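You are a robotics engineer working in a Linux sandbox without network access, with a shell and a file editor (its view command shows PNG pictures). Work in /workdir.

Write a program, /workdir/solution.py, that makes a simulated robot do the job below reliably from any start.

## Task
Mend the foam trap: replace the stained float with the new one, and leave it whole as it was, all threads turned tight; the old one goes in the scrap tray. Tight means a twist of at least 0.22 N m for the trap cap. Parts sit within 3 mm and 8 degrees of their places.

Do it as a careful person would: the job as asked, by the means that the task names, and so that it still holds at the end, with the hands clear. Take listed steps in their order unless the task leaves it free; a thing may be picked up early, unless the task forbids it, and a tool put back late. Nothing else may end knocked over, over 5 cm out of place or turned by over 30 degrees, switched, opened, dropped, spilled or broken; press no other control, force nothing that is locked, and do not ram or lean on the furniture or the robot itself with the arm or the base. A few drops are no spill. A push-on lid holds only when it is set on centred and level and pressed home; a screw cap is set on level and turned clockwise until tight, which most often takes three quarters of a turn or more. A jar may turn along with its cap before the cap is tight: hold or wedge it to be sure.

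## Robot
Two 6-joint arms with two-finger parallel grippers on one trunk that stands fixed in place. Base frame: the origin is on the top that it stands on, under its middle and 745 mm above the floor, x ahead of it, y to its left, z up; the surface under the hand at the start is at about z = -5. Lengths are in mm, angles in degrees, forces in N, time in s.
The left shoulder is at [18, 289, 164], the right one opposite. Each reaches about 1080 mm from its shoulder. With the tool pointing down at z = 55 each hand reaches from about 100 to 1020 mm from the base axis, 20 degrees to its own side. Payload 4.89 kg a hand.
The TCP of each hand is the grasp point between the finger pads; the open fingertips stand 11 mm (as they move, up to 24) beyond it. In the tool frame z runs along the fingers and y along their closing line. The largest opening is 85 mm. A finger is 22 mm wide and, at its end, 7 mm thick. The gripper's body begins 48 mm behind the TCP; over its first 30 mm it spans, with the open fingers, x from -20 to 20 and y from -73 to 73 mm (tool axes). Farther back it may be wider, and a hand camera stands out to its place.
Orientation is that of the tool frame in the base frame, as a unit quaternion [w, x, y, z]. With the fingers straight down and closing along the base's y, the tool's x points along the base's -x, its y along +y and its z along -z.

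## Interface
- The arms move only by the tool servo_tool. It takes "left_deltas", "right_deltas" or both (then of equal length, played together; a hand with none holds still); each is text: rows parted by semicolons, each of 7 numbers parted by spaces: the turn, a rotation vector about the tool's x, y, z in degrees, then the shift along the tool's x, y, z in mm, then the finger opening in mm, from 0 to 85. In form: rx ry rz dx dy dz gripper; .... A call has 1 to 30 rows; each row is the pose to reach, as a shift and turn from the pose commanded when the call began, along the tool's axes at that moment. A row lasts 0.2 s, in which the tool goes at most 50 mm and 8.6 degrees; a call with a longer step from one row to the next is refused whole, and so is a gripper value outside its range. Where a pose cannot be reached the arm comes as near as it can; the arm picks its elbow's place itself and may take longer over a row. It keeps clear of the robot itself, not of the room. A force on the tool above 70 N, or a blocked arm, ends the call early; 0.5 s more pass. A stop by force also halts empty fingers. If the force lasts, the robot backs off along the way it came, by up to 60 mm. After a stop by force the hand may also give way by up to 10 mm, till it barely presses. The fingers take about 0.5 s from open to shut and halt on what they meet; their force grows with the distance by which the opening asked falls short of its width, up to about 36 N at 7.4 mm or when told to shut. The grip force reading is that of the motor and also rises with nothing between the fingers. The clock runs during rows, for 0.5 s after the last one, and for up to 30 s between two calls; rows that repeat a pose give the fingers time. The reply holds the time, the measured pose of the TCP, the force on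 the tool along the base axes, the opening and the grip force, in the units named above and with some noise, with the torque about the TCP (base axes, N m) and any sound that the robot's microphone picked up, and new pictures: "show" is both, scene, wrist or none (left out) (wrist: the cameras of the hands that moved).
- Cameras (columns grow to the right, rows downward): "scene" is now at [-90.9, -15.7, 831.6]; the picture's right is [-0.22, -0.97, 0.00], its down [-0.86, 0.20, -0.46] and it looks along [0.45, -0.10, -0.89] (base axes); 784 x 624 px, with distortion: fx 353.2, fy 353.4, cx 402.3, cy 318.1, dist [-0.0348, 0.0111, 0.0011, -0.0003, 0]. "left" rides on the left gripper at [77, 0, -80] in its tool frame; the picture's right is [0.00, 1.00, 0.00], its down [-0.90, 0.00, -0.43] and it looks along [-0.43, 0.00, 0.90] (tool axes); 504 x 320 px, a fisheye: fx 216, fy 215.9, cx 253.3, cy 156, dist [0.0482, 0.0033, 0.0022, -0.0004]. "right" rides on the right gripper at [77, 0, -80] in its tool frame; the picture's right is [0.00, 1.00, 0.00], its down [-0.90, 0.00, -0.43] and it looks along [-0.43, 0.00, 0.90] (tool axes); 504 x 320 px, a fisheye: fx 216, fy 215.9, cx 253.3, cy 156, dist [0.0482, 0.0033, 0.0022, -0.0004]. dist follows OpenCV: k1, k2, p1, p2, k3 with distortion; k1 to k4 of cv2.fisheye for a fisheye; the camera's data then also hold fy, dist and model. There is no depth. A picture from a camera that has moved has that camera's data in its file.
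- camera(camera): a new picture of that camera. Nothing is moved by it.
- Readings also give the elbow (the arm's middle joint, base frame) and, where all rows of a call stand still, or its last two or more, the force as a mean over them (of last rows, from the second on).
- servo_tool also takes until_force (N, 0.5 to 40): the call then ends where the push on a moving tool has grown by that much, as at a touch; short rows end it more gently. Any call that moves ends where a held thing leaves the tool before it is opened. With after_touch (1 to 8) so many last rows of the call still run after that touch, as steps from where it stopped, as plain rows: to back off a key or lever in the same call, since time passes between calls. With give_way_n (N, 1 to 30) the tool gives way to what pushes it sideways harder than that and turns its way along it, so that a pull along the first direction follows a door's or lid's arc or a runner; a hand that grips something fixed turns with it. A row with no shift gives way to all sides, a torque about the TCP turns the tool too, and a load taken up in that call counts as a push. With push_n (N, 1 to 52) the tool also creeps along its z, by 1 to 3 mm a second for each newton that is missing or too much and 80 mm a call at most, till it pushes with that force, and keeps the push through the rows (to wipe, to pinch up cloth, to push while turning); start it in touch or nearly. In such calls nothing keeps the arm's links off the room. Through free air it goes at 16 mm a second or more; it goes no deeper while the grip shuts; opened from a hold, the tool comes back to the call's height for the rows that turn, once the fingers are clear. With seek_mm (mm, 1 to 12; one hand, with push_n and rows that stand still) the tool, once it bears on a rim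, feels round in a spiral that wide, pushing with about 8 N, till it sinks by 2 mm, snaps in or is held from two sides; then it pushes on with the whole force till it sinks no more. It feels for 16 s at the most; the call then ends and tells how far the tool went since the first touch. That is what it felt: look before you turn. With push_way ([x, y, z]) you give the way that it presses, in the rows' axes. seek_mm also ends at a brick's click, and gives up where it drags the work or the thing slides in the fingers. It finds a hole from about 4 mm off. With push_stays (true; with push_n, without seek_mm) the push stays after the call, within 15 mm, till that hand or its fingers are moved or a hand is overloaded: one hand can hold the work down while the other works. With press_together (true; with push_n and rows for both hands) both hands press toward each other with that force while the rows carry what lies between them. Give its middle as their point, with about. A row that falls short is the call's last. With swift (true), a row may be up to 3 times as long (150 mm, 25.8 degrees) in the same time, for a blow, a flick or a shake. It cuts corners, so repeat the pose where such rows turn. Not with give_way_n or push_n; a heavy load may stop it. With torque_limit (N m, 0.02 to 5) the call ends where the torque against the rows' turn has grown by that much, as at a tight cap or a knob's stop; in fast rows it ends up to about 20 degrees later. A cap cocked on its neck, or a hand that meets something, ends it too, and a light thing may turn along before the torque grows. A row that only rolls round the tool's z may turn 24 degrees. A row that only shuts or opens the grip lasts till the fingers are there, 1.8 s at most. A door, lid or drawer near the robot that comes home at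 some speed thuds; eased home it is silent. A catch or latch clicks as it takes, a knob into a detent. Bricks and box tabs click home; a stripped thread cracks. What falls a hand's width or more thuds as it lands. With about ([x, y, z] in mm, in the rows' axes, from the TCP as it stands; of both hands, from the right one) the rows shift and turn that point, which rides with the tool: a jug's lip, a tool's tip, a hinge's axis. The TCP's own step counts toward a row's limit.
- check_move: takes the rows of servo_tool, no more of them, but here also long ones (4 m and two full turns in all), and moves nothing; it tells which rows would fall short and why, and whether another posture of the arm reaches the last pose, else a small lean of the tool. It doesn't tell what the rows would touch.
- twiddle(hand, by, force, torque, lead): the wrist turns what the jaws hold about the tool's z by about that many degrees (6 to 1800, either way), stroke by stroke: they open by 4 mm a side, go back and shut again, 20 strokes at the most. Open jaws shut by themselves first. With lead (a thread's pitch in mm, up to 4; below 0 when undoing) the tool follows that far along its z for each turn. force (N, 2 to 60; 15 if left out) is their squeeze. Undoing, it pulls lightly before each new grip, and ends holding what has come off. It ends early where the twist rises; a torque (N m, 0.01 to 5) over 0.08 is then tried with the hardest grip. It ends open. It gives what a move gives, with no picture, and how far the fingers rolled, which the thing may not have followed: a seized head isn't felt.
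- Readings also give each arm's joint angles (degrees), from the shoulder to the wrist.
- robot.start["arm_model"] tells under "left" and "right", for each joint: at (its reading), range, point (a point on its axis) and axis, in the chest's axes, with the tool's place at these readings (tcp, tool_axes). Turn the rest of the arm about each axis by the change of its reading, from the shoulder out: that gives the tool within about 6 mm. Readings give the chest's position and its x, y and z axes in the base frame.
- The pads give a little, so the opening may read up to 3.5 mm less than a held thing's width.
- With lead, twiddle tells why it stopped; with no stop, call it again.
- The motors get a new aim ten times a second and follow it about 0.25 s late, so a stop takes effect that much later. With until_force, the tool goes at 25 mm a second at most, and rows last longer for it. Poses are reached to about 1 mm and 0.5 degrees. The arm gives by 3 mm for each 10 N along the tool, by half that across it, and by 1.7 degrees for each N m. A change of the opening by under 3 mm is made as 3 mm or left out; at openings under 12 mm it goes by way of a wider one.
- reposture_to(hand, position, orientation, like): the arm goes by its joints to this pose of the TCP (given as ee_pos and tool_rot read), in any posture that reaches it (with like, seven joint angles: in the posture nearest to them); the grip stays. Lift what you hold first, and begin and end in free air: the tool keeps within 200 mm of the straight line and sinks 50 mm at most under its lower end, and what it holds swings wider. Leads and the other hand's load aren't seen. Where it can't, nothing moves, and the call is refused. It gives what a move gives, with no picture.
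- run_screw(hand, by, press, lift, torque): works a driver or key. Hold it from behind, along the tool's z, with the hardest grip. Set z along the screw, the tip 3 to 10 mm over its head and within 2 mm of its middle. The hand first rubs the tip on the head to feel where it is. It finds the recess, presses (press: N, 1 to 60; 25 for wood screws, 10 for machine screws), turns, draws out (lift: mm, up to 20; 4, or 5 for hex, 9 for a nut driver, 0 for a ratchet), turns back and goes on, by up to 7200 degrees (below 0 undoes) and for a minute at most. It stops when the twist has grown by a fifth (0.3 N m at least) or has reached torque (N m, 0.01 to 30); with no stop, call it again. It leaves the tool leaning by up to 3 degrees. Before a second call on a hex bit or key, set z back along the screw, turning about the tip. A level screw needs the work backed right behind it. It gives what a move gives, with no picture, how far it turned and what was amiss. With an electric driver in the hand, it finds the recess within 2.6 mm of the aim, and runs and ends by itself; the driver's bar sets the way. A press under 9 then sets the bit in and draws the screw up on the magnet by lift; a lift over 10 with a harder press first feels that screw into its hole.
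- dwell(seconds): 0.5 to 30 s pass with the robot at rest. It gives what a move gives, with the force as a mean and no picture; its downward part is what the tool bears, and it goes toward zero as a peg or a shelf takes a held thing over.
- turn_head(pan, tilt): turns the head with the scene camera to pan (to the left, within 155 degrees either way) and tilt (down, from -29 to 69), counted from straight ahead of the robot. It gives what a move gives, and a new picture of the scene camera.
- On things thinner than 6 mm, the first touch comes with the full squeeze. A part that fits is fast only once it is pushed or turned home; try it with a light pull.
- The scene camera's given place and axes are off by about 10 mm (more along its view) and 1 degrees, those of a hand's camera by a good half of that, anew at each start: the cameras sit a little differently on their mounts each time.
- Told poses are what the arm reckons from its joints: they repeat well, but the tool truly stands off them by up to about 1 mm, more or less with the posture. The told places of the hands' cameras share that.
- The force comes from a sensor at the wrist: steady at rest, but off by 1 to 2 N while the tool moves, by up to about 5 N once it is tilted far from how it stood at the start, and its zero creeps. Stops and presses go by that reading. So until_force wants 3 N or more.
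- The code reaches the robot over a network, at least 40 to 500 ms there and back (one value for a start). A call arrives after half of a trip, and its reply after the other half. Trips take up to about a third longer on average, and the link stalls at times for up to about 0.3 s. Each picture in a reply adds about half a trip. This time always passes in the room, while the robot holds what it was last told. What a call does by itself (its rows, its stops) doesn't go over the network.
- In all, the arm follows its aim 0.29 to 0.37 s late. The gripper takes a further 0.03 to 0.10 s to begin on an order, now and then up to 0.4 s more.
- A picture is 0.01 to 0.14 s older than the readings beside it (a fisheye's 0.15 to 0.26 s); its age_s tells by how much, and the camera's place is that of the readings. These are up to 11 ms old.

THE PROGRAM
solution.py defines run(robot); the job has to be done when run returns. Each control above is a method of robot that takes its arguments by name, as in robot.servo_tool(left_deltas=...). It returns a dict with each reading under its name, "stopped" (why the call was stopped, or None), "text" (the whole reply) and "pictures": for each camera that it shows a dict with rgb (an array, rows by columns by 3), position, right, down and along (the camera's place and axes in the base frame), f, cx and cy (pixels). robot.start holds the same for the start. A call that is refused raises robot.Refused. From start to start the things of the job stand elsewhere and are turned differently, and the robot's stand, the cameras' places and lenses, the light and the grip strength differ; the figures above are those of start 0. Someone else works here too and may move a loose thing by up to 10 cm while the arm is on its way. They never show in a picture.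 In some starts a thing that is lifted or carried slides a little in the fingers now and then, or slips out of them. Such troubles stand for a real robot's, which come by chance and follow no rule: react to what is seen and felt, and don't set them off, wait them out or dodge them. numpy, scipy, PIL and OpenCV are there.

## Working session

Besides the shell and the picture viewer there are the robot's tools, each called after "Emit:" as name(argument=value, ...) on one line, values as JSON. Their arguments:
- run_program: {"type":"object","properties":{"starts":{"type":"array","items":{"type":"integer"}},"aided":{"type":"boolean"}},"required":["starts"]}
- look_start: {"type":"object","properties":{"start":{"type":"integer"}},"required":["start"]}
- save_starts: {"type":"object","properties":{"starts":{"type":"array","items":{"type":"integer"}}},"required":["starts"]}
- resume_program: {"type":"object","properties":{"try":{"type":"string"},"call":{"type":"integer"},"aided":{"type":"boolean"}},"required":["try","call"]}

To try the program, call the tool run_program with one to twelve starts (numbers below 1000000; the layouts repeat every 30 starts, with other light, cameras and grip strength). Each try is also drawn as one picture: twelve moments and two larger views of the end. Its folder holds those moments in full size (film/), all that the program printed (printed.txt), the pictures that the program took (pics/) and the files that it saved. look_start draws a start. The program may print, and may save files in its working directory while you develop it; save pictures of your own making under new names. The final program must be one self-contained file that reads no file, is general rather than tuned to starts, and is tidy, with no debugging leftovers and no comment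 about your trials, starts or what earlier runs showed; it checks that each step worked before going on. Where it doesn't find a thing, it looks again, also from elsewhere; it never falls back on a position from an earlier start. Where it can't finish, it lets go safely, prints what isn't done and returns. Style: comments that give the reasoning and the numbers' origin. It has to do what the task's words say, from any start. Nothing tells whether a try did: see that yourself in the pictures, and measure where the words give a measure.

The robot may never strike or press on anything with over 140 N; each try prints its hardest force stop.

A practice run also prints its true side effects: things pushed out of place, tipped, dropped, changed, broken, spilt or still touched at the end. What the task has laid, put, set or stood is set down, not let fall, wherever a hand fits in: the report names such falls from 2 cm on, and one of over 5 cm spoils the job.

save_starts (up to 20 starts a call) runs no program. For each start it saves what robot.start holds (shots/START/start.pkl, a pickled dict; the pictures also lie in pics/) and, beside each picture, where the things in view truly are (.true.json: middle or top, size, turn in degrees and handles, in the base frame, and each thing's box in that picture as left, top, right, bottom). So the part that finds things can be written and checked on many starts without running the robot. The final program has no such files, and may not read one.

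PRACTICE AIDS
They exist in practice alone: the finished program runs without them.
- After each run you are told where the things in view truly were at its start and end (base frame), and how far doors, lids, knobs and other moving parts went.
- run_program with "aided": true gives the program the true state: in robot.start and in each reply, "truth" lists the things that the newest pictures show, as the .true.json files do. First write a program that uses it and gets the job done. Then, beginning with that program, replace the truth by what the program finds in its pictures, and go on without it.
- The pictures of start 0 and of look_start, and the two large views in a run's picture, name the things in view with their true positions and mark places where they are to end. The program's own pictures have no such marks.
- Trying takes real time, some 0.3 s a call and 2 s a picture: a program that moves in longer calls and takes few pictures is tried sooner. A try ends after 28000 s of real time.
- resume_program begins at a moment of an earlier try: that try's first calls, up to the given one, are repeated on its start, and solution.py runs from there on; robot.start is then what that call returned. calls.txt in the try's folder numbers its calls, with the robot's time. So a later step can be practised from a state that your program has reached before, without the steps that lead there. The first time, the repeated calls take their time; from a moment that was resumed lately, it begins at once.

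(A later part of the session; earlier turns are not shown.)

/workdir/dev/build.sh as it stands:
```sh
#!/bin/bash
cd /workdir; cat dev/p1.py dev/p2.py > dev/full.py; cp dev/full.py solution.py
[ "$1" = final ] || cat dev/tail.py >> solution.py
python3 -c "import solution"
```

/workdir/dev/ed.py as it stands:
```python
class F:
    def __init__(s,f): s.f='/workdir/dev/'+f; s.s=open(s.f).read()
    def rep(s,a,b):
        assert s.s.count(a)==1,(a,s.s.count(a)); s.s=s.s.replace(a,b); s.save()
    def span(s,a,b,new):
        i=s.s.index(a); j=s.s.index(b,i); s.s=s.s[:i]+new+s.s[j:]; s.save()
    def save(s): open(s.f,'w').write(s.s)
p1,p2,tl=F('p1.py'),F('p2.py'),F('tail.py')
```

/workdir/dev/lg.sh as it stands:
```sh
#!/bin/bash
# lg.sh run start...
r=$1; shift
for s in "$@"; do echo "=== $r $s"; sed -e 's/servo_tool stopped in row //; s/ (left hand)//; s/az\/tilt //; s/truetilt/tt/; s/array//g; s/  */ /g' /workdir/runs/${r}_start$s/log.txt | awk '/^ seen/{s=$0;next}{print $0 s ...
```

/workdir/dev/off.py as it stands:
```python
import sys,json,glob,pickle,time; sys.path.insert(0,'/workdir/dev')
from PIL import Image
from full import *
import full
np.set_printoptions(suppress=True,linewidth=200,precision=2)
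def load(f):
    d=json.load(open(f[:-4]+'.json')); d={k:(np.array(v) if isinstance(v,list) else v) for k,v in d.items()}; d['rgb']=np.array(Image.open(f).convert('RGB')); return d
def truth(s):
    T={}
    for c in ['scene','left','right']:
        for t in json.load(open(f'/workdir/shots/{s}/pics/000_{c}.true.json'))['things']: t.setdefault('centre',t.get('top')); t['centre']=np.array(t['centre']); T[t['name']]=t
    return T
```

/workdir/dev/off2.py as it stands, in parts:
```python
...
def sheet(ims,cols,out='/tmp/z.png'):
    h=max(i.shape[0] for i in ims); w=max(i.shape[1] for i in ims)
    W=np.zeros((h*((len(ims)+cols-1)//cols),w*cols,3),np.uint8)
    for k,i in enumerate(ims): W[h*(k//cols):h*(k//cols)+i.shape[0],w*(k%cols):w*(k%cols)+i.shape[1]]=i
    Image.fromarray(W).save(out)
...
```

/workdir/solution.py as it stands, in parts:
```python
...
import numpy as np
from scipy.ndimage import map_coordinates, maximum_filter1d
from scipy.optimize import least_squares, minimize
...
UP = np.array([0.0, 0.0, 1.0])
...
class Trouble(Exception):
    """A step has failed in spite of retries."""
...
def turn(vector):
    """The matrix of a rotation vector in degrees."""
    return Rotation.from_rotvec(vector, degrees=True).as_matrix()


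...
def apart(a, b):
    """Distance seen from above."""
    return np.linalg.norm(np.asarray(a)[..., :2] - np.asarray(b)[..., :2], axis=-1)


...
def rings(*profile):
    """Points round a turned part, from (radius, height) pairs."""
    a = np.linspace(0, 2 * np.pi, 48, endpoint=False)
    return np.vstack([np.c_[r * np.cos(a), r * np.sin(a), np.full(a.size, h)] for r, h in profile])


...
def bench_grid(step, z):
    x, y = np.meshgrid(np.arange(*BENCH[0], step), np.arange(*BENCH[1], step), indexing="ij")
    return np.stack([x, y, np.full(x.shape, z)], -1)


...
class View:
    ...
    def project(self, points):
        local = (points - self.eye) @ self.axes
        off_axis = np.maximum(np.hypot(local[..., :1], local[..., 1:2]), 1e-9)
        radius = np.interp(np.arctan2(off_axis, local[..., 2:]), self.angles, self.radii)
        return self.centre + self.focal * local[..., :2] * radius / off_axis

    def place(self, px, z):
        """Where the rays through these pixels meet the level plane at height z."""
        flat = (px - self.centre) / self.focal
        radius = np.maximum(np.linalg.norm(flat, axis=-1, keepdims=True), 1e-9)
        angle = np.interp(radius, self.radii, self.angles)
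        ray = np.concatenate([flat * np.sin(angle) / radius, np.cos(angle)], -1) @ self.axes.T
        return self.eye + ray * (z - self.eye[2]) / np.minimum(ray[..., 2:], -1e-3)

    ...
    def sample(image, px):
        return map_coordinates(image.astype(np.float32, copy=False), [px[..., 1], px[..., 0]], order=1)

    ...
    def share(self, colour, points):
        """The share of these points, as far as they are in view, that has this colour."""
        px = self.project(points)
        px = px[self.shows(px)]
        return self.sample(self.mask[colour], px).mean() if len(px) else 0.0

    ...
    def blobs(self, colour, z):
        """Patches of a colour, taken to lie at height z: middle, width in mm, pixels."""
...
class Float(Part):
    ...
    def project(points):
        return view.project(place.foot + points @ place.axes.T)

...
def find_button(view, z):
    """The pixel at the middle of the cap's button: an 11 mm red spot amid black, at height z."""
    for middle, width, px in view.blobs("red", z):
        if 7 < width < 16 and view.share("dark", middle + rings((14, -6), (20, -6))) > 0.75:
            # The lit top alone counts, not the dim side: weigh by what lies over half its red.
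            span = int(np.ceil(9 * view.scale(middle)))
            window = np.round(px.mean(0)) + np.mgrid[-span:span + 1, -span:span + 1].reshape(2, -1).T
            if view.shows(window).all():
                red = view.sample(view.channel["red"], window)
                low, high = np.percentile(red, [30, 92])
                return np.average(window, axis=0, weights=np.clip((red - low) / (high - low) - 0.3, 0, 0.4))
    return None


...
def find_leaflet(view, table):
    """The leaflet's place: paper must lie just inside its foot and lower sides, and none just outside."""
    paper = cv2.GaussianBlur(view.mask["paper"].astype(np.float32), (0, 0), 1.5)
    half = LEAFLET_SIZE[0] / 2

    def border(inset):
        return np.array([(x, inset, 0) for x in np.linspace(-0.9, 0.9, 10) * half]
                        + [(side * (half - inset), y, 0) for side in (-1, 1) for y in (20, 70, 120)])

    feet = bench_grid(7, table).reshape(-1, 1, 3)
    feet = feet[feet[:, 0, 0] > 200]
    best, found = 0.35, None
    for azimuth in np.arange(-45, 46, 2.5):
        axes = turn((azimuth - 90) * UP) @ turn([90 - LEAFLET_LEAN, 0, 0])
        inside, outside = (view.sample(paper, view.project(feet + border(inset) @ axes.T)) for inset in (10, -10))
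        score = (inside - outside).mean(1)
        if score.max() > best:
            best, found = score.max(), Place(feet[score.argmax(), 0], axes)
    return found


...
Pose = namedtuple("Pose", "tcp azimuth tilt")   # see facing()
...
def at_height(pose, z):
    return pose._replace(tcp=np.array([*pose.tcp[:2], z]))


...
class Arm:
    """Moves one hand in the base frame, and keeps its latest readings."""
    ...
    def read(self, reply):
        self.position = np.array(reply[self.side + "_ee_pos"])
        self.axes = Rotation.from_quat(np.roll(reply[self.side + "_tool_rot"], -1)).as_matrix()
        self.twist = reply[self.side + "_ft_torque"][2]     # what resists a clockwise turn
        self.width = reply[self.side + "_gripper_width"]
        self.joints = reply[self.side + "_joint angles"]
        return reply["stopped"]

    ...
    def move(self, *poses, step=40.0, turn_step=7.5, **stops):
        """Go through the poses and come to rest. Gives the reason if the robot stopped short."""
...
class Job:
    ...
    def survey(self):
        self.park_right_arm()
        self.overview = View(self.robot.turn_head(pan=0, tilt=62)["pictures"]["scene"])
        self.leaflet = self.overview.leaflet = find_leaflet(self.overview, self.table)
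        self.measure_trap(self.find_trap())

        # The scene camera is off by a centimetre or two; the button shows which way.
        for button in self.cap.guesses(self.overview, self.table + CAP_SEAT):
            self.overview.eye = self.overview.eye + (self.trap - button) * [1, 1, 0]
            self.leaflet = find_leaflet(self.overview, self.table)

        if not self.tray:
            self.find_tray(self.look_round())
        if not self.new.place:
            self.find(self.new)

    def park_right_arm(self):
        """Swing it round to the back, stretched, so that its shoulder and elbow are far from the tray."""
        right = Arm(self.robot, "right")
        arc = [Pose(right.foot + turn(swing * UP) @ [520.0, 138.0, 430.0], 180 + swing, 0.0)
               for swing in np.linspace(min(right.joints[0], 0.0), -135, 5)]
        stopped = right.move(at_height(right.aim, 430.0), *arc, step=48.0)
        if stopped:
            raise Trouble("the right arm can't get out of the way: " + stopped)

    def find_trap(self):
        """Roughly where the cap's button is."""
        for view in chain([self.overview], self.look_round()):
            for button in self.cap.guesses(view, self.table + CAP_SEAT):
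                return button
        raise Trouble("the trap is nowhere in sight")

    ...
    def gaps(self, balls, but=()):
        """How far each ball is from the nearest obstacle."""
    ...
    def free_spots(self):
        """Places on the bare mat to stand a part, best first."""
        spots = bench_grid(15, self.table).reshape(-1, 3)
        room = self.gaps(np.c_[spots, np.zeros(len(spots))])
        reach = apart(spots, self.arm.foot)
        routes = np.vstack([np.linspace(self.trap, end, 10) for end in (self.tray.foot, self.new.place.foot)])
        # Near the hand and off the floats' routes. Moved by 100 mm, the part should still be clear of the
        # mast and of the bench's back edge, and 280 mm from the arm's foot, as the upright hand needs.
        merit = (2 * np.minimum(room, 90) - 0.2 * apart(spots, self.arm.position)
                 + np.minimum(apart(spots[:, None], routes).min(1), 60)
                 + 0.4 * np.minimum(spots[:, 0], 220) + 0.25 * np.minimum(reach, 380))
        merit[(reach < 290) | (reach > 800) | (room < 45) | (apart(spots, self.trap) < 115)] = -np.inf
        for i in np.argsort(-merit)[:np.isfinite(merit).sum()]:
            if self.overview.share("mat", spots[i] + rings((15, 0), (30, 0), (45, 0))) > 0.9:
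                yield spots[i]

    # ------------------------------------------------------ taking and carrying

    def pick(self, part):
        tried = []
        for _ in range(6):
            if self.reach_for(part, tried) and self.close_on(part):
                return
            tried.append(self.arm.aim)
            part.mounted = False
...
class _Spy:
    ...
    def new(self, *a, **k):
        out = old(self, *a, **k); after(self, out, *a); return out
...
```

```bash
cd /workdir && cat > /tmp/e.py <<'E'
exec(open('/workdir/dev/ed.py').read())
p1.rep('''    """The pixel at the middle of the cap's button: an 11 mm red spot amid black, at height z."""
    for middle, width, px in view.blobs("red", z):
        if 7 < width < 16 and view.share("dark", middle + rings((14, -6), (20, -6))) > 0.75:
''','''    """The pixel at the middle of the cap's button: an 11 mm red spot amid black, at height z.

    Farther out there must be mat, or the tray; the leaflet's printed button lies amid paper.
    """
    for middle, width, px in view.blobs("red", z):
        near, far = middle + rings((14, -6), (20, -6)), middle + rings((38, 0), (55, 0))
        if 7 < width < 16 and view.share("dark", near) > 0.75 and view.share("mat", far) + view.share("red", far) > 0.22:
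''')
p1.rep("for azimuth in np.arange(-45, 46, 2.5):","for azimuth in np.arange(-60, 61, 2.5):")
p1.rep("from scipy.ndimage import map_coordinates, maximum_filter1d","from scipy.ndimage import distance_transform_edt, map_coordinates, maximum_filter1d, median_filter")
p2.rep("        self.park_right_arm()\n","        self.clear_the_view()\n")
p2.span('''    def park_right_arm(self):''','''    def find_trap(self):''','''    def clear_the_view(self):
        """Raise both hands, and swing them out of the scene camera's view of the bench.

        The right arm stays so: to the back and stretched, with its shoulder and elbow far from the tray.
        """
        left, right = self.arm, Arm(self.robot, "right")
        ways = {left: [Pose(left.foot + [330.0, 170.0, 430.0], 180.0, 0.0)],
                right: [Pose(right.foot + turn(swing * UP) @ [520.0, 138.0, 430.0], 180 + swing, 0.0)
                        for swing in np.linspace(min(right.joints[0], 0.0), -135, 5)]}
        for arm, way in ways.items():
            stopped = arm.move(at_height(arm.aim, 430.0), *way, step=48.0)
            if stopped:
                raise Trouble(f"the {arm.side} arm can't get out of the way: {stopped}")

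''')
p2.span('''        spots = bench_grid(15, self.table).reshape(-1, 3)''','''    # ------------------------------------------------------ taking''','''        grid = bench_grid(15, self.table)
        spots = grid.reshape(-1, 3)
        # Whatever isn't mat in the overview counts too, such as the bench's edge or a leaflet that has fallen.
        bare = median_filter(self.overview.sample(self.overview.mask["mat"], self.overview.project(grid)), 3) > 0.5
        room = np.minimum(self.gaps(np.c_[spots, np.zeros(len(spots))]), distance_transform_edt(bare, 15).ravel())
        reach = apart(spots, self.arm.foot)
        routes = np.vstack([np.linspace(self.trap, end, 10) for end in (self.tray.foot, self.new.place.foot)])
        # Near the hand and off the floats' routes. Moved by 100 mm, the part should still be clear of the
        # mast and of the bench's back edge, and 280 mm from the arm's foot, as the upright hand needs.
        merit = (2 * np.minimum(room, 90) - 0.2 * apart(spots, self.arm.position)
                 + np.minimum(apart(spots[:, None], routes).min(1), 60)
                 + 0.4 * np.minimum(spots[:, 0], 220) + 0.25 * np.minimum(reach, 380))
        usable = (reach > 290) & (reach < 800) & (room > 45) & (apart(spots, self.trap) > 115)
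        return spots[usable][np.argsort(-merit[usable])]

''')
E
python3 /tmp/e.py; dev/build.sh; cat dev/drop.py >> solution.py; python3 -c "import solution"
```

```text
(no output)
```

Emit:
run_program(starts=[44], aided=true)

```text
start 44: the program ran to its end; ended at 496 s after 395 calls; force stops 0; side effects: none; picture: runs/026_start44/film.png
truly, at the start (base frame, mm): new float middle [130.0, 158.0, 16.0], turned -111.0 degrees; sight tube middle [150.0, 17.0, 84.0], turned -84.0 degrees; trap cap middle [150.0, 17.0, 139.0], turned -84.0 degrees; stained float middle [150.0, 17.0, 65.0], turned -84.0 degrees; scrap tray top [165.0, -133.0, 3.0], turned -83.0 degrees; scrap tray middle [165.0, -133.0, 10.0], turned -83.0 degrees; leaflet middle [594.0, 295.0, 150.0], turned 44.0 degrees; beer line spares box middle [604.0, -411.0, 44.0], turned -77.0 degrees
truly, at the end (base frame, mm): new float middle [17.0, 290.0, 16.0], turned 29.0 degrees; sight tube middle [300.0, -50.0, 44.0], turned -85.0 degrees; trap cap middle [286.0, 99.0, 14.0], turned -168.0 degrees; stained float middle [163.0, -130.0, 20.0], turned -84.0 degrees; scrap tray top [165.0, -133.0, 3.0], turned -83.0 degrees
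The new float has slipped out of the fingers.
Stopped: the hand can't get at the new float. Not done: putting the new float on the rod; putting the tube back; screwing the cap on tight.
```

```bash
cd /workdir && dev/lg.sh 026 44 | tail -32; cat > /tmp/a.py <<'E'
exec(open('/workdir/dev/off2.py').read())
r='026_start44'
ims=[np.array(Image.open(f).convert('RGB')) for f in [sorted(glob.glob(f'/workdir/runs/{r}/pics/*scene.png'))[-1], sorted(glob.glob(f'/workdir/runs/{r}/film/*'))[-1]]]
sheet(ims,2)
E
python3 /tmp/a.py
```

```text
=== 026 44
 [1 4s] servo_tool [390.9, 589.5, 431.0] [-0.4, -0.4, 0.1] w 84.0 {'heard': 'thud, thud, thud, thud'}
 plan {'cap': 1, 'tube': 1, 'new float': 0}
[29 49s pic7] survey trap [150.1 17.1 -0.9] mount [ 2.9 -2.8 2.4 -0.3 0.1 -0.2] tray [ 166.4 -133. -0.9] new [130. 158.3 -0.9] leaflet [678. 39. -0.9] ERR [ 0.1 0.1 -0.4]
[80 170s pic8] hold cap slid 0.0 az [282.3 0. ] mid_t [-0.1 0. 12.9] h 167.6 w 53.7 ERR [-0.1 0.5 0.2] tt 0
[86 178s pic9] hold cap slid 0.0 az [150. 0.] mid_t [-0.1 0. 12.9] h 60.8 w 52.8 ERR [ 0.3 -0.2 -0.4] tt 0
[88 186s pic9] land True over 0.1
[92 190s pic10] found cap [285.8 100.1 14.5] ERR [-0.2 1.1 -0.4] tt 0
[102 208s pic11] hold tube slid 0.0 az [120. 0.] mid_t [-0. 0. 31.] h 167.1 w 52.5 ERR [-0. -0.7 0.2] tt 0
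[110 217s pic12] hold tube slid 0.0 az [120. -0.1] mid_t [-0. 0. 31.] h 61.2 w 52.5 ERR [-0.4 -0.3 0.3] tt 0
[112 225s pic12] land True over 0.0
[116 229s pic13] found tube [300.5 -49.8 45. ] ERR [0.5 0.2 0.1] tt 0
[129 252s pic14] hold stained float slid 0.0 az [120. 40.] mid_t [-3.2 0. 13.8] h 167.1 w 33.6 ERR [ 0.6 -0.1 -0.3] tt 0
[139 268s pic16] land True over 0.6
[143 272s pic17] found stained float [ 163.3 -128.5 20. ] ERR [ 0.3 1.5 -0.9] tt 0
[154 289s pic20] hold new float slid 0.0 az [135. 40.] mid_t [-3.6 -0. 14.6] h 28.0 w 33.6 ERR [ 0.1 -0. -0.4] tt 0
 [160 297s] servo_tool [150.5, 43.0, 228.2] [0.4, 0.8, -0.7] w 85.2 {'heard': 'thud'}
[161 299s pic20] HARNESS DROP new float Pose(tcp=([150.4, 43.7, 228. ]), azimuth=np.float64(135.0), tilt=np.int64(0))
The new float has slipped out of the fingers.
[175 320s pic24] inspect new float False [153. 40.4 16.5] ERR [ 136. -249.6 -0.4] tt 90
[193 327s pic26] examine new float False [153. 40.4 16.5] ERR [ 136. -249.6 -0.4] tt 90
[212 363s pic32] found new float [ 11.7 287.9 16.5] ERR [-5.3 -2.1 -0.4] tt 90
[219 371s pic33] reach failed new float
[256 389s pic36] examine new float False [ 17.4 290.3 16.5] ERR [ 0.4 0.3 -0.4] tt 90
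[266 410s pic39] found new float [ 10.5 288.1 16.5] ERR [-6.5 -1.9 -0.4] tt 90
[279 421s pic40] reach failed new float
[300 424s pic41] examine new float False [ 17.7 290. 16.5] ERR [ 0.7 -0. -0.4] tt 90
[325 461s pic47] found new float [ 10.9 288.1 16.5] ERR [-6.1 -1.9 -0.4] tt 90
[348 472s pic48] reach failed new float
[384 491s pic51] examine new float True [ 17.3 290.7 17. ] [-0.4 0.9 0. ] ERR [0.3 0.7 0.1] tt 90
[384 491s pic51] found new float [ 17.3 290.7 17. ] [-0.4 0.9 0. ] ERR [0.3 0.7 0.1] tt 90
Stopped: the hand can't get at the new float. Not done: putting the new float on the rod; putting the tube back; screwing the cap on tight.
```

View /tmp/z.png

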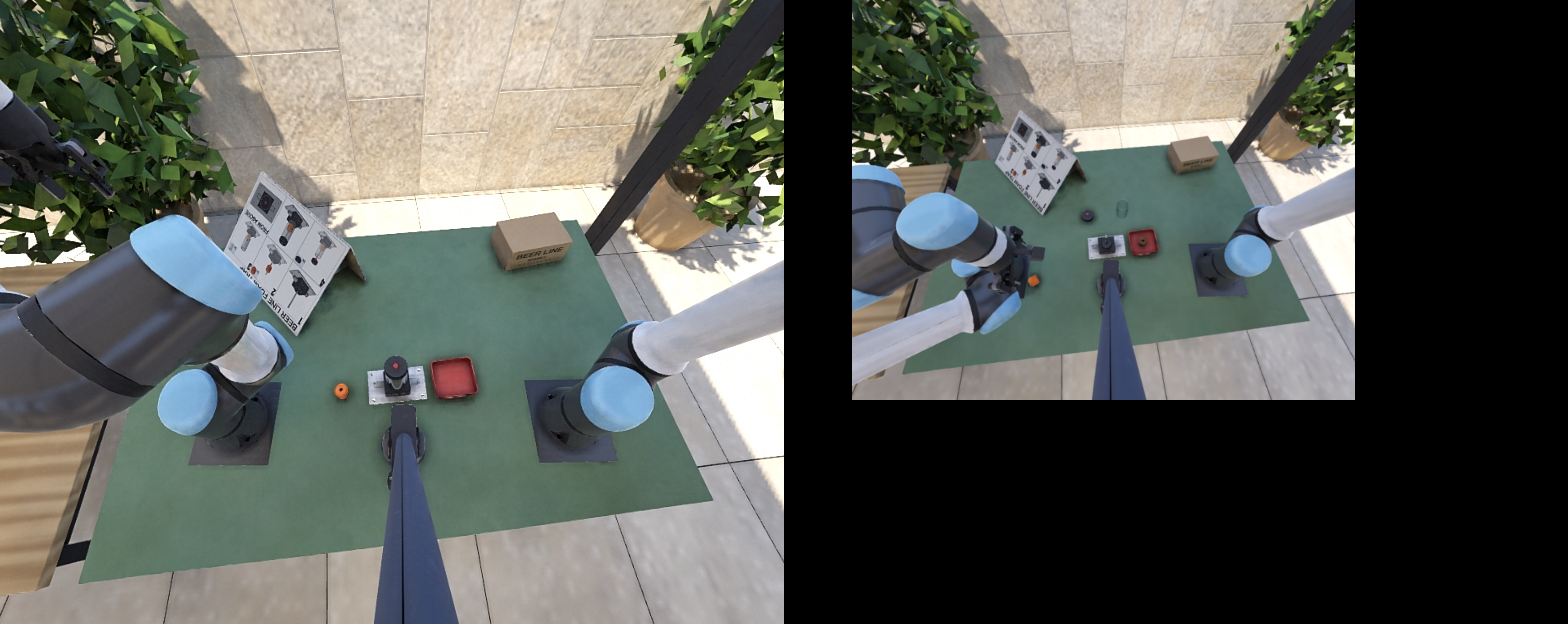

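Emit:
run_program(starts=[31,36,40,41,42,43,45,46], aided=true)

```text
start 31: the program ran to its end; ended at 294 s after 165 calls; force stops 0; side effects: trap float old was dropped, not set down; picture: runs/027_start31/film.png
truly, at the start (base frame, mm): new float middle [104.0, 90.0, 8.0], turned 140.0 degrees; sight tube middle [234.0, 43.0, 76.0], turned -96.0 degrees; trap cap middle [234.0, 43.0, 131.0], turned -96.0 degrees; stained float middle [234.0, 43.0, 57.0], turned -96.0 degrees; scrap tray top [228.0, -123.0, -5.0], turned -97.0 degrees; leaflet middle [480.0, 101.0, 124.0], turned -103.0 degrees
truly, at the end (base frame, mm): new float middle [104.0, 90.0, 8.0], turned 140.0 degrees; sight tube middle [377.0, -199.0, 36.0], turned -96.0 degrees; trap cap middle [285.0, 206.0, 6.0], turned 173.0 degrees; stained float middle [416.0, -109.0, 10.0], turned 95.0 degrees; scrap tray top [228.0, -123.0, -5.0], turned -97.0 degrees; scrap tray middle [228.0, -123.0, 2.0], turned -97.0 degrees; leaflet middle [480.0, 101.0, 124.0], turned -103.0 degrees
The stained float has slipped out of the fingers.
Stopped: the hand can't get at the stained float. Not done: scrapping the stained float; putting the new float on the rod; putting the tube back; screwing the cap on tight.

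start 36: the program ran to its end; ended at 290 s after 157 calls; force stops 0; side effects: trap float old was dropped, not set down; picture: runs/027_start36/film.png
truly, at the start (base frame, mm): new float middle [288.0, 117.0, 14.0], turned 90.0 degrees; sight tube middle [198.0, 0.0, 83.0], turned -92.0 degrees; trap cap middle [198.0, 0.0, 137.0], turned -92.0 degrees; stained float middle [198.0, 0.0, 63.0], turned -92.0 degrees; scrap tray top [131.0, -174.0, 2.0], turned -80.0 degrees; leaflet middle [526.0, 9.0, 130.0], turned -106.0 degrees
truly, at the end (base frame, mm): new float middle [288.0, 117.0, 14.0], turned 90.0 degrees; sight tube middle [360.0, 205.0, 43.0], turned -47.0 degrees; trap cap middle [285.0, -245.0, 12.0], turned 146.0 degrees; stained float middle [261.0, -206.0, 14.0], turned -74.0 degrees; scrap tray top [131.0, -174.0, 2.0], turned -80.0 degrees; scrap tray middle [131.0, -174.0, 9.0], turned -80.0 degrees; leaflet middle [526.0, 9.0, 130.0], turned -106.0 degrees
The stained float has slipped out of the fingers.
Stopped: the hand can't get at the stained float. Not done: scrapping the stained float; putting the new float on the rod; putting the tube back; screwing the cap on tight.

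start 40: the program ran to its end; ended at 705 s after 409 calls; force stops 0; side effects: none; picture: runs/027_start40/film.png
truly, at the start (base frame, mm): new float middle [323.0, 220.0, 16.0], turned -12.0 degrees; sight tube middle [283.0, -30.0, 84.0], turned -93.0 degrees; trap cap middle [283.0, -30.0, 139.0], turned -93.0 degrees; stained float middle [283.0, -30.0, 65.0], turned -93.0 degrees; scrap tray top [348.0, -198.0, 3.0], turned -63.0 degrees; leaflet middle [573.0, -134.0, 132.0], turned -87.0 degrees; scrap tray middle [348.0, -198.0, 10.0], turned -63.0 degrees
truly, at the end (base frame, mm): new float middle [282.0, -30.0, 65.0], turned -2.0 degrees; sight tube middle [283.0, -31.0, 84.0], turned -1.0 degrees; trap cap middle [283.0, -30.0, 139.0], turned -145.0 degrees; stained float middle [357.0, -205.0, 20.0], turned -123.0 degrees; scrap tray top [348.0, -198.0, 3.0], turned -63.0 degrees; scrap tray middle [348.0, -198.0, 10.0], turned -63.0 degrees; leaflet middle [574.0, -134.0, 132.0], turned -87.0 degrees
The cap has slipped out of the fingers.
The new float has slipped out of the fingers.
The tube has slipped out of the fingers.
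The trap is whole and tight with the new float in it; the stained one is in the tray.

start 41: the program ran to its end; ended at 506 s after 294 calls; force stops 0; side effects: trap lid on the floor; picture: runs/027_start41/film.png
truly, at the start (base frame, mm): new float middle [137.0, 129.0, 10.0], turned 145.0 degrees; sight tube middle [222.0, -56.0, 79.0], turned -94.0 degrees; trap cap middle [222.0, -56.0, 133.0], turned -94.0 degrees; stained float middle [222.0, -56.0, 59.0], turned -94.0 degrees; scrap tray top [180.0, -295.0, -2.0], turned -117.0 degrees; leaflet middle [524.0, -34.0, 126.0], turned -76.0 degrees; beer line spares box middle [598.0, -553.0, 39.0], turned -87.0 degrees
truly, at the end (base frame, mm): new float middle [222.0, -56.0, 59.0], turned 145.0 degrees; sight tube middle [221.0, -57.0, 79.0], turned -94.0 degrees; stained float middle [177.0, -294.0, 14.0], turned -18.0 degrees; scrap tray top [180.0, -295.0, -2.0], turned -117.0 degrees; scrap tray middle [180.0, -295.0, 5.0], turned -117.0 degrees
The cap has slipped out of the fingers.
Stopped: the hand can't get at the cap. Not done: screwing the cap on tight.

start 42: the program ran to its end; ended at 426 s after 261 calls; force stops 0; side effects: none; picture: runs/027_start42/film.png
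truly, at the start (base frame, mm): new float middle [181.0, 0.0, 13.0], turned 34.0 degrees; sight tube middle [259.0, 14.0, 81.0], turned -91.0 degrees; trap cap middle [259.0, 14.0, 136.0], turned -91.0 degrees; stained float middle [259.0, 14.0, 62.0], turned -91.0 degrees; scrap tray top [272.0, -178.0, 0.0], turned -80.0 degrees; beer line spares box middle [657.0, -465.0, 41.0], turned -84.0 degrees; leaflet middle [565.0, 65.0, 129.0], turned -80.0 degrees
truly, at the end (base frame, mm): new float middle [13.0, 86.0, 13.0], turned 69.0 degrees; sight tube middle [330.0, 175.0, 41.0], turned -76.0 degrees; trap cap middle [392.0, 69.0, 11.0], turned -16.0 degrees; stained float middle [271.0, -181.0, 17.0], turned -120.0 degrees; scrap tray top [272.0, -178.0, 0.0], turned -80.0 degrees; scrap tray middle [272.0, -178.0, 7.0], turned -80.0 degrees; leaflet middle [566.0, 65.0, 129.0], turned -80.0 degrees
The cap has slipped out of the fingers.
The stained float has slipped out of the fingers.
The new float has slipped out of the fingers.
Stopped: the hand can't get at the new float. Not done: putting the new float on the rod; putting the tube back; screwing the cap on tight.

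start 43: the program ran to its end; ended at 592 s after 377 calls; force stops 0; side effects: trap float old on the floor; trap float old was dropped, not set down; picture: runs/027_start43/film.png
truly, at the start (base frame, mm): new float middle [387.0, -80.0, 11.0], turned 29.0 degrees; sight tube middle [284.0, 20.0, 79.0], turned -88.0 degrees; trap cap middle [284.0, 20.0, 134.0], turned -88.0 degrees; stained float middle [284.0, 20.0, 60.0], turned -88.0 degrees; scrap tray top [357.0, -195.0, -2.0], turned -101.0 degrees; beer line spares box middle [708.0, -438.0, 39.0], turned -81.0 degrees; leaflet middle [616.0, -44.0, 127.0], turned -101.0 degrees
truly, at the end (base frame, mm): new float middle [387.0, -80.0, 11.0], turned 29.0 degrees; sight tube middle [405.0, 130.0, 39.0], turned -74.0 degrees; trap cap middle [449.0, 280.0, 9.0], turned 12.0 degrees; scrap tray top [357.0, -195.0, -2.0], turned -101.0 degrees
The cap has slipped out of the fingers.
The cap has slipped out of the fingers.
The cap has slipped out of the fingers.
The stained float has slipped out of the fingers.
Stopped: the stained float is nowhere in sight. Not done: scrapping the stained float; putting the new float on the rod; putting the tube back; screwing the cap on tight.

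start 45: the program ran to its end; ended at 685 s after 320 calls; force stops 0; side effects: none; picture: runs/027_start45/film.png
truly, at the start (base frame, mm): new float middle [241.0, -83.0, 8.0], turned 135.0 degrees; sight tube middle [178.0, 74.0, 77.0], turned -95.0 degrees; trap cap middle [178.0, 74.0, 131.0], turned -95.0 degrees; stained float middle [178.0, 74.0, 57.0], turned -95.0 degrees; scrap tray top [118.0, -176.0, -4.0], turned -119.0 degrees; leaflet middle [428.0, 83.0, 124.0], turned -87.0 degrees; beer line spares box middle [545.0, -430.0, 37.0], turned -88.0 degrees
truly, at the end (base frame, mm): new float middle [178.0, 74.0, 57.0], turned 142.0 degrees; sight tube middle [177.0, 73.0, 77.0], turned -111.0 degrees; trap cap middle [178.0, 74.0, 131.0], turned 108.0 degrees; stained float middle [115.0, -173.0, 12.0], turned -95.0 degrees; scrap tray top [118.0, -176.0, -4.0], turned -119.0 degrees; leaflet middle [428.0, 83.0, 124.0], turned -87.0 degrees; scrap tray middle [118.0, -176.0, 3.0], turned -119.0 degrees
The cap has slipped out of the fingers.
The new float has slipped out of the fingers.
The trap is whole and tight with the new float in it; the stained one is in the tray.

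start 46: the program ran to its end; ended at 309 s after 165 calls; force stops 0; side effects: trap float old on the floor; trap float old was dropped, not set down; picture: runs/027_start46/film.png
truly, at the start (base frame, mm): new float middle [114.0, 84.0, 8.0], turned 30.0 degrees; sight tube middle [205.0, -19.0, 77.0], turned -96.0 degrees; trap cap middle [205.0, -19.0, 131.0], turned -96.0 degrees; stained float middle [205.0, -19.0, 57.0], turned -96.0 degrees; scrap tray top [190.0, -202.0, -4.0], turned -114.0 degrees; beer line spares box middle [568.0, -527.0, 37.0], turned -89.0 degrees; leaflet middle [451.0, -153.0, 124.0], turned -84.0 degrees
truly, at the end (base frame, mm): new float middle [114.0, 84.0, 8.0], turned 30.0 degrees; sight tube middle [436.0, 160.0, 37.0], turned -81.0 degrees; trap cap middle [314.0, 147.0, 6.0], turned -171.0 degrees; scrap tray top [189.0, -202.0, -4.0], turned -114.0 degrees; scrap tray middle [189.0, -202.0, 3.0], turned -114.0 degrees
The stained float has slipped out of the fingers.
Stopped: the stained float is nowhere in sight. Not done: scrapping the stained float; putting the new float on the rod; putting the tube back; screwing the cap on tight.
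```

```bash
cd /workdir && cat dev/sm.sh; dev/sm.sh 027 | grep -v "screw az" | sed 's/Pose(tcp=//; s/np.float64//g; s/np.int64//g' | cut -c1-170
```

```text
#!/bin/bash
# sm.sh run : only the unusual lines
for d in $(ls -d /workdir/runs/$1_start* | sort -V); do /workdir/dev/lg.sh $1 ${d##*start} | grep -v "slid 0.0.*w [0-9.]* ERR\|slid 0.0.*w [0-9.]* *$\|found [a-z ]* M \|land True over -\?[01]\.\|inspect.*True M\|survey\|the torque grew\|^The trap is whole" | awk '/found/{if(!p)next} {p=($0!~/found|===/)} {print}' | cut -c1-170; done
=== 027 31
 plan {'tube': 1, 'stained float': 0}
[100 190s pic12] found cap [284.5 205.2 14.5] ERR [-0.5 -0.8 0.1] tt 0
 [147 266s] servo_tool [276.6, -130.8, 164.8] [-0.5, -0.2, 0.4] w 84.8 {'heard': 'thud'}
[148 268s pic16] HARNESS DROP stained float ([ 277.4, -131.1, 164.4]), azimuth=(135.0), tilt=(-20))
The stained float has slipped out of the fingers.
[164 292s pic21] found stained float [ 415.1 -113.6 16.5] ERR [-0.9 -4.6 -1.9] tt 9
Stopped: the hand can't get at the stained float. Not done: scrapping the stained float; putting the new float on the rod; putting the tube back; screwing the cap on tigh
=== 027 36
 plan {'stained float': 0, 'new float': 0}
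[94 190s pic11] found cap [ 284.2 -244.9 14.5] ERR [-0.8 0.1 1.2] tt 0
 [142 269s] servo_tool [215.7, -136.3, 171.1] [-0.7, 0.3, 0.0] w 85.1 {'heard': 'thud'}
[143 271s pic15] HARNESS DROP stained float ([ 214.6, -136.4, 171.1]), azimuth=(165.0), tilt=(-20))
The stained float has slipped out of the fingers.
[156 288s pic19] examine stained float True [ 259.2 -204.9 17. ] [0.1 1. 0. ] ERR [-1.8 1.1 1.7] tt 90
[156 288s pic19] found stained float [ 259.2 -204.9 17. ] [0.1 1. 0. ] ERR [-1.8 1.1 1.7] tt 90
Stopped: the hand can't get at the stained float. Not done: scrapping the stained float; putting the new float on the rod; putting the tube back; screwing the cap on tigh
=== 027 40
 plan {'cap': 0, 'tube': 1, 'new float': 0}
[88 174s pic10] HARNESS DROP cap ([252.9, 81.8, 113.5]), azimuth=(192.48000000000002), tilt=(55))
The cap has slipped out of the fingers.
[92 179s pic11] found cap [189.3 74.1 14.5] ERR [ 0.3 -0.9 0.3] tt 0
 [164 292s] servo_tool [313.8, 154.9, 174.3] [0.6, 0.0, -0.4] w 85.2 {'heard': 'thud'}
[165 294s pic21] HARNESS DROP new float ([313.2, 155.6, 173.5]), azimuth=(78.46153846153847), tilt=(0))
The new float has slipped out of the fingers.
[169 298s pic22] found new float [341.9 278.5 16.5] ERR [-0.1 -0.5 0.3] tt 0
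[219 375s pic31] HARNESS DROP tube ([351.6, 65. , 161.6]), azimuth=(142.5), tilt=(-30))
The tube has slipped out of the fingers.
[233 394s pic35] examine tube True [364.3 -63.5 26. ] [-0.6 0.8 0. ] ERR [ 0.3 -1.5 0.8] tt 90
[233 394s pic35] found tube [364.3 -63.5 26. ] [-0.6 0.8 0. ] ERR [ 0.3 -1.5 0.8] tt 90
[244 412s pic36] hold tube slid 0.0 az [129.5 0. ] mid_t [ 0.6 -0.1 10.5] h 27.7 w 52.4 UNSQUARE ERR [ 0.1 -1. 0.6] tt 90
[249 417s pic37] hold tube slid 0.0 az [150. -0.3] mid_t [ 0.6 -0.1 10.5] h 61.0 w 52.4 UNSQUARE ERR [ 0.7 -1.2 -0. ] tt 90
[265 445s pic41] examine tube True [419.2 158. 26. ] [ 0.8 -0.5 0. ] ERR [ 1.2 -1. 0.8] tt 90
[265 445s pic41] found tube [419.2 158. 26. ] [ 0.8 -0.5 0. ] ERR [ 1.2 -1. 0.8] tt 90
[278 465s pic42] hold tube slid 0.0 az [147.5 -30. ] mid_t [ 1.4 -0.2 12.8] h 27.4 w 52.0 UNSQUARE ERR [ 0.2 -0.4 0.2] tt 90
[283 471s pic43] hold tube slid 0.0 az [195. 60.1] mid_t [ 1.4 -0.2 12.8] h 60.6 w 52.0 UNSQUARE ERR [-0.1 -0.1 -0.5] tt 179
[289 485s pic44] found tube [420.2 160.1 45. ] 
[401 695s pic56] TIGHT az 78.5 twist 0.63
=== 027 41
 plan {'cap': 1}
[96 200s pic12] found cap [270.1 99.7 14.5] ERR [ 0.1 -0.3 0. ] tt 0
 [227 426s] servo_tool [237.6, -4.3, 211.6] [3.2, -1.7, 0.6] w 85.3 {'heard': 'thud'}
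 [228 428s] servo_tool [237.6, -4.2, 211.5] [3.0, -1.8, 0.4] w 0.0 {'heard': 'thud, thud'}
[228 428s pic34] HARNESS DROP cap ([237.4, -3.7, 211.2]), azimuth=(135.0), tilt=(45))
The cap has slipped out of the fingers.
[242 451s pic38] inspect cap False [231.3 2.1 14.5] ERR [-600.7 -678.9 740. ] tt 180
[258 459s pic40] examine cap False [231.3 2.1 14.5] ERR [-600.7 -678.9 740. ] tt 180
[265 473s pic42] examine cap False [231.3 2.1 14.5] ERR [-600.7 -678.9 740. ] tt 180
[285 484s pic44] examine cap False [231.3 2.1 14.5] ERR [-600.7 -678.9 740. ] tt 180
[293 503s pic46] examine cap True [ 106.6 -351.6 14.5] [ 0. 0. -1.] ERR [ -725.4 -1032.6 740. ] tt 180
[293 503s pic46] found cap [ 106.6 -351.6 14.5] [ 0. 0. -1.] ERR [ -725.4 -1032.6 740. ] tt 180
Stopped: the hand can't get at the cap. Not done: screwing the cap on tight.
=== 027 42
 plan {'cap': 0, 'stained float': 0, 'new float': 0}
 [91 188s] servo_tool [290.9, 78.6, 213.0] [-2.0, 0.2, 0.6] w 85.1 {'heard': 'thud'}
[92 191s pic10] HARNESS DROP cap ([290.4, 78.9, 213.3]), azimuth=(236.38888888888889), tilt=(-30))
The cap has slipped out of the fingers.
[96 196s pic11] found cap [392.6 67.5 14.5] ERR [ 0.6 -1.5 -0.7] tt 0
 [134 267s] servo_tool [324.1, -153.0, 169.2] [0.7, 0.5, 0.5] w 84.8 {'heard': 'thud'}
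[135 269s pic15] HARNESS DROP stained float ([ 324.1, -153.2, 168.6]), azimuth=(150.0), tilt=(-20))
The stained float has slipped out of the fingers.
[149 290s pic19] examine stained float True [ 495.3 -192.3 17. ] [0.1 1. 0. ] ERR [-0.7 0.7 -0.2] tt 90
[149 290s pic19] found stained float [ 495.3 -192.3 17. ] [0.1 1. 0. ] ERR [-0.7 0.7 -0.2] tt 90
[161 309s pic20] hold stained float slid 0.0 az [262.1 -30. ] mid_t [ 2.1 0. 12.5] h 27.7 w 34.0 UNSQUARE ERR [ 0.1 0.6 -0.5] tt 90
[188 357s pic27] found stained float [ 271.8 -180.9 20. ] ERR [ 0.8 0.1 -1.2] tt 0
 [206 387s] servo_tool [223.2, 5.6, 216.6] [0.9, -0.1, -0.1] w 85.1 {'heard': 'thud'}
[207 389s pic30] HARNESS DROP new float ([222.9, 6.1, 216.5]), azimuth=(51.81818181818181), tilt=(-20))
The new float has slipped out of the fingers.
[221 412s pic34] inspect new float False [219.1 0.4 16.5] ERR [206.1 -85.6 -0.7] tt 0
[224 415s pic35] found new float [14.4 86.2 16.5] ERR [ 1.4 0.2 -0.7] tt 0
Stopped: the hand can't get at the new float. Not done: putting the new float on the rod; putting the tube back; screwing the cap on tight.
=== 027 43
 plan {'cap': 0, 'stained float': 0, 'new float': 0}
[89 175s pic10] HARNESS DROP cap ([368.7, 96.9, 107.4]), azimuth=(204.32999999999998), tilt=(45))
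The cap has slipped out of the fingers.
[107 180s pic11] examine cap False [360.5 92.7 14.5] 
[116 195s pic14] examine cap True [328.4 106. 14.5] [ 0. 0. -1.]
[116 195s pic14] found cap [328.4 106. 14.5] [ 0. 0. -1.]
[127 212s pic15] hold cap slid 0.0 az [ 90. -30.] mid_t [ 1.3 -0. 12.5] h 27.7 w 53.1 UNSQUARE ERR [ 0.6 -0.2 0.1] tt 180
 [130 214s] 8: the held thing left the tool [347.8, 126.1, 96.1] [-1.0, 0.2, 1.2] w 0.0 
The cap has slipped out of the fingers.
[143 230s pic19] examine cap True [320.1 196.7 14.5] [ 0. 0. -1.] ERR [ 1.1 -0.3 -0.6] tt 180
[143 230s pic19] found cap [320.1 196.7 14.5] [ 0. 0. -1.] ERR [ 1.1 -0.3 -0.6] tt 180
[162 253s pic20] hold cap slid 0.0 az [195. -30.] mid_t [ 1.6 0. 13.3] h 27.1 w 53.7 UNSQUARE ERR [ 0.5 0.5 -0.5] tt 179
[167 259s pic21] hold cap slid 0.0 az [210. 60.] mid_t [ 1.6 0. 13.3] h 60.4 w 53.7 UNSQUARE ERR [0.2 0.3 0.3] tt 89
[185 288s pic26] examine cap True [349.5 167.9 27. ] [-0.9 -0.5 0. ] ERR [ 0.5 -0.1 -0.1] tt 90
[185 288s pic26] found cap [349.5 167.9 27. ] [-0.9 -0.5 0. ] ERR [ 0.5 -0.1 -0.1] tt 90
[194 304s pic27] hold cap slid 0.0 az [211.6 -30. ] mid_t [ 1.6 0. 12.1] h 28.2 w 52.5 UNSQUARE ERR [0.3 0.1 0.1] tt 90
 [197 306s] 5: the held thing left the tool [346.9, 168.1, 97.5] [-1.4, 1.5, 0.3] w 0.0 
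The cap has slipped out of the fingers.
[210 321s pic31] examine cap True [454.9 281.2 14.5] [ 0. 0. -1.] ERR [ 0.9 0.2 -0.6] tt 180
[210 321s pic31] found cap [454.9 281.2 14.5] [ 0. 0. -1.] ERR [ 0.9 0.2 -0.6] tt 180
[220 339s pic32] hold cap slid 0.0 az [180. -30.] mid_t [ 1.7 -0. 12.8] h 27.5 w 52.8 UNSQUARE ERR [ 1.1 0.3 -0.1] tt 179
[225 345s pic33] hold cap slid 0.0 az [180. 60.1] mid_t [ 1.7 -0. 12.8] h 61.2 w 52.8 UNSQUARE ERR [-0.2 0.1 -0.9] tt 89
[241 373s pic37] examine cap True [450.4 279.8 27. ] [-1. -0. 0.] ERR [ 0.4 -0.2 -0.1] tt 90
[241 373s pic37] found cap [450.4 279.8 27. ] [-1. -0. 0.] ERR [ 0.4 -0.2 -0.1] tt 90
[255 395s pic38] hold cap slid 0.0 az [181.4 -30. ] mid_t [ 1.8 0. 13.2] h 27.2 w 53.1 UNSQUARE ERR [0.8 0.4 0.1] tt 90
[263 404s pic39] hold cap slid 0.0 az [180. 59.7] mid_t [ 1.8 0. 13.2] h 60.6 w 53.1 UNSQUARE ERR [0.5 0.1 0.2] tt 2
[269 418s pic40] found cap [449.4 279.7 14.5] ERR [ 0.4 -0.3 -0.6] tt 0
 [313 490s] servo_tool [264.8, 51.6, 216.3] [-2.1, 0.3, -0.9] w 0.0 {'heard': 'thud, thud, thud, thud'}
[313 490s pic44] HARNESS DROP stained float ([265.9, 51.3, 215.6]), azimuth=(126.0), tilt=(-20))
The stained float has slipped out of the fingers.
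[327 510s pic48] inspect stained float False [270.1 44.6 16.5] 
[340 529s pic52] examine stained float False [270.1 44.6 16.5] 
Stopped: the stained float is nowhere in sight. Not done: scrapping the stained float; putting the new float on the rod; putting the tube back; screwing the cap on tight.
=== 027 45
 plan {'cap': 0, 'new float': 0}
 [87 201s] servo_tool [198.3, -11.4, 112.6] [-1.2, -0.3, -1.9] w 85.2 {'heard': 'thud'}
[88 203s pic10] HARNESS DROP cap ([198.5, -11.5, 112.8]), azimuth=(244.88666666666668), tilt=(-30))
The cap has slipped out of the fingers.
[92 208s pic11] found cap [305.9 -17.6 14.5] ERR [-0.1 0.4 0.1] tt 0
 [164 348s] servo_tool [211.5, -9.9, 164.8] [-0.2, -0.4, -0.6] w 85.2 {'heard': 'thud'}
[165 350s pic21] HARNESS DROP new float ([212.3, -10.5, 164.6]), azimuth=(120.0), tilt=(0))
The new float has slipped out of the fingers.
[169 354s pic22] found new float [150.9 -74.7 16.5] ERR [-0.1 0.3 0.1] tt 180
[312 671s pic40] TIGHT az 93.5 twist 0.32
=== 027 46
 plan {'tube': 1, 'stained float': 0, 'new float': 0}
[88 180s pic12] found cap [314.3 144.5 14.5] ERR [-0.7 -0.5 0.3] tt 0
 [124 244s] servo_tool [242.3, -149.7, 164.3] [0.2, -0.6, 0.2] w 85.2 {'heard': 'thud'}
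 [125 246s] servo_tool [242.3, -149.7, 164.3] [0.3, -0.7, 0.3] w 0.0 {'heard': 'thud'}
[125 246s pic16] HARNESS DROP stained float ([ 242.1, -149.7, 164.3]), azimuth=(150.0), tilt=(0))
 [126 248s] servo_tool [242.3, -149.7, 164.3] [0.3, -0.3, 0.0] w 85.2 {'heard': 'thud'}
The stained float has slipped out of the fingers.
Stopped: the stained float is nowhere in sight. Not done: scrapping the stained float; putting the new float on the rod; putting the tube back; screwing the cap on tight.
```

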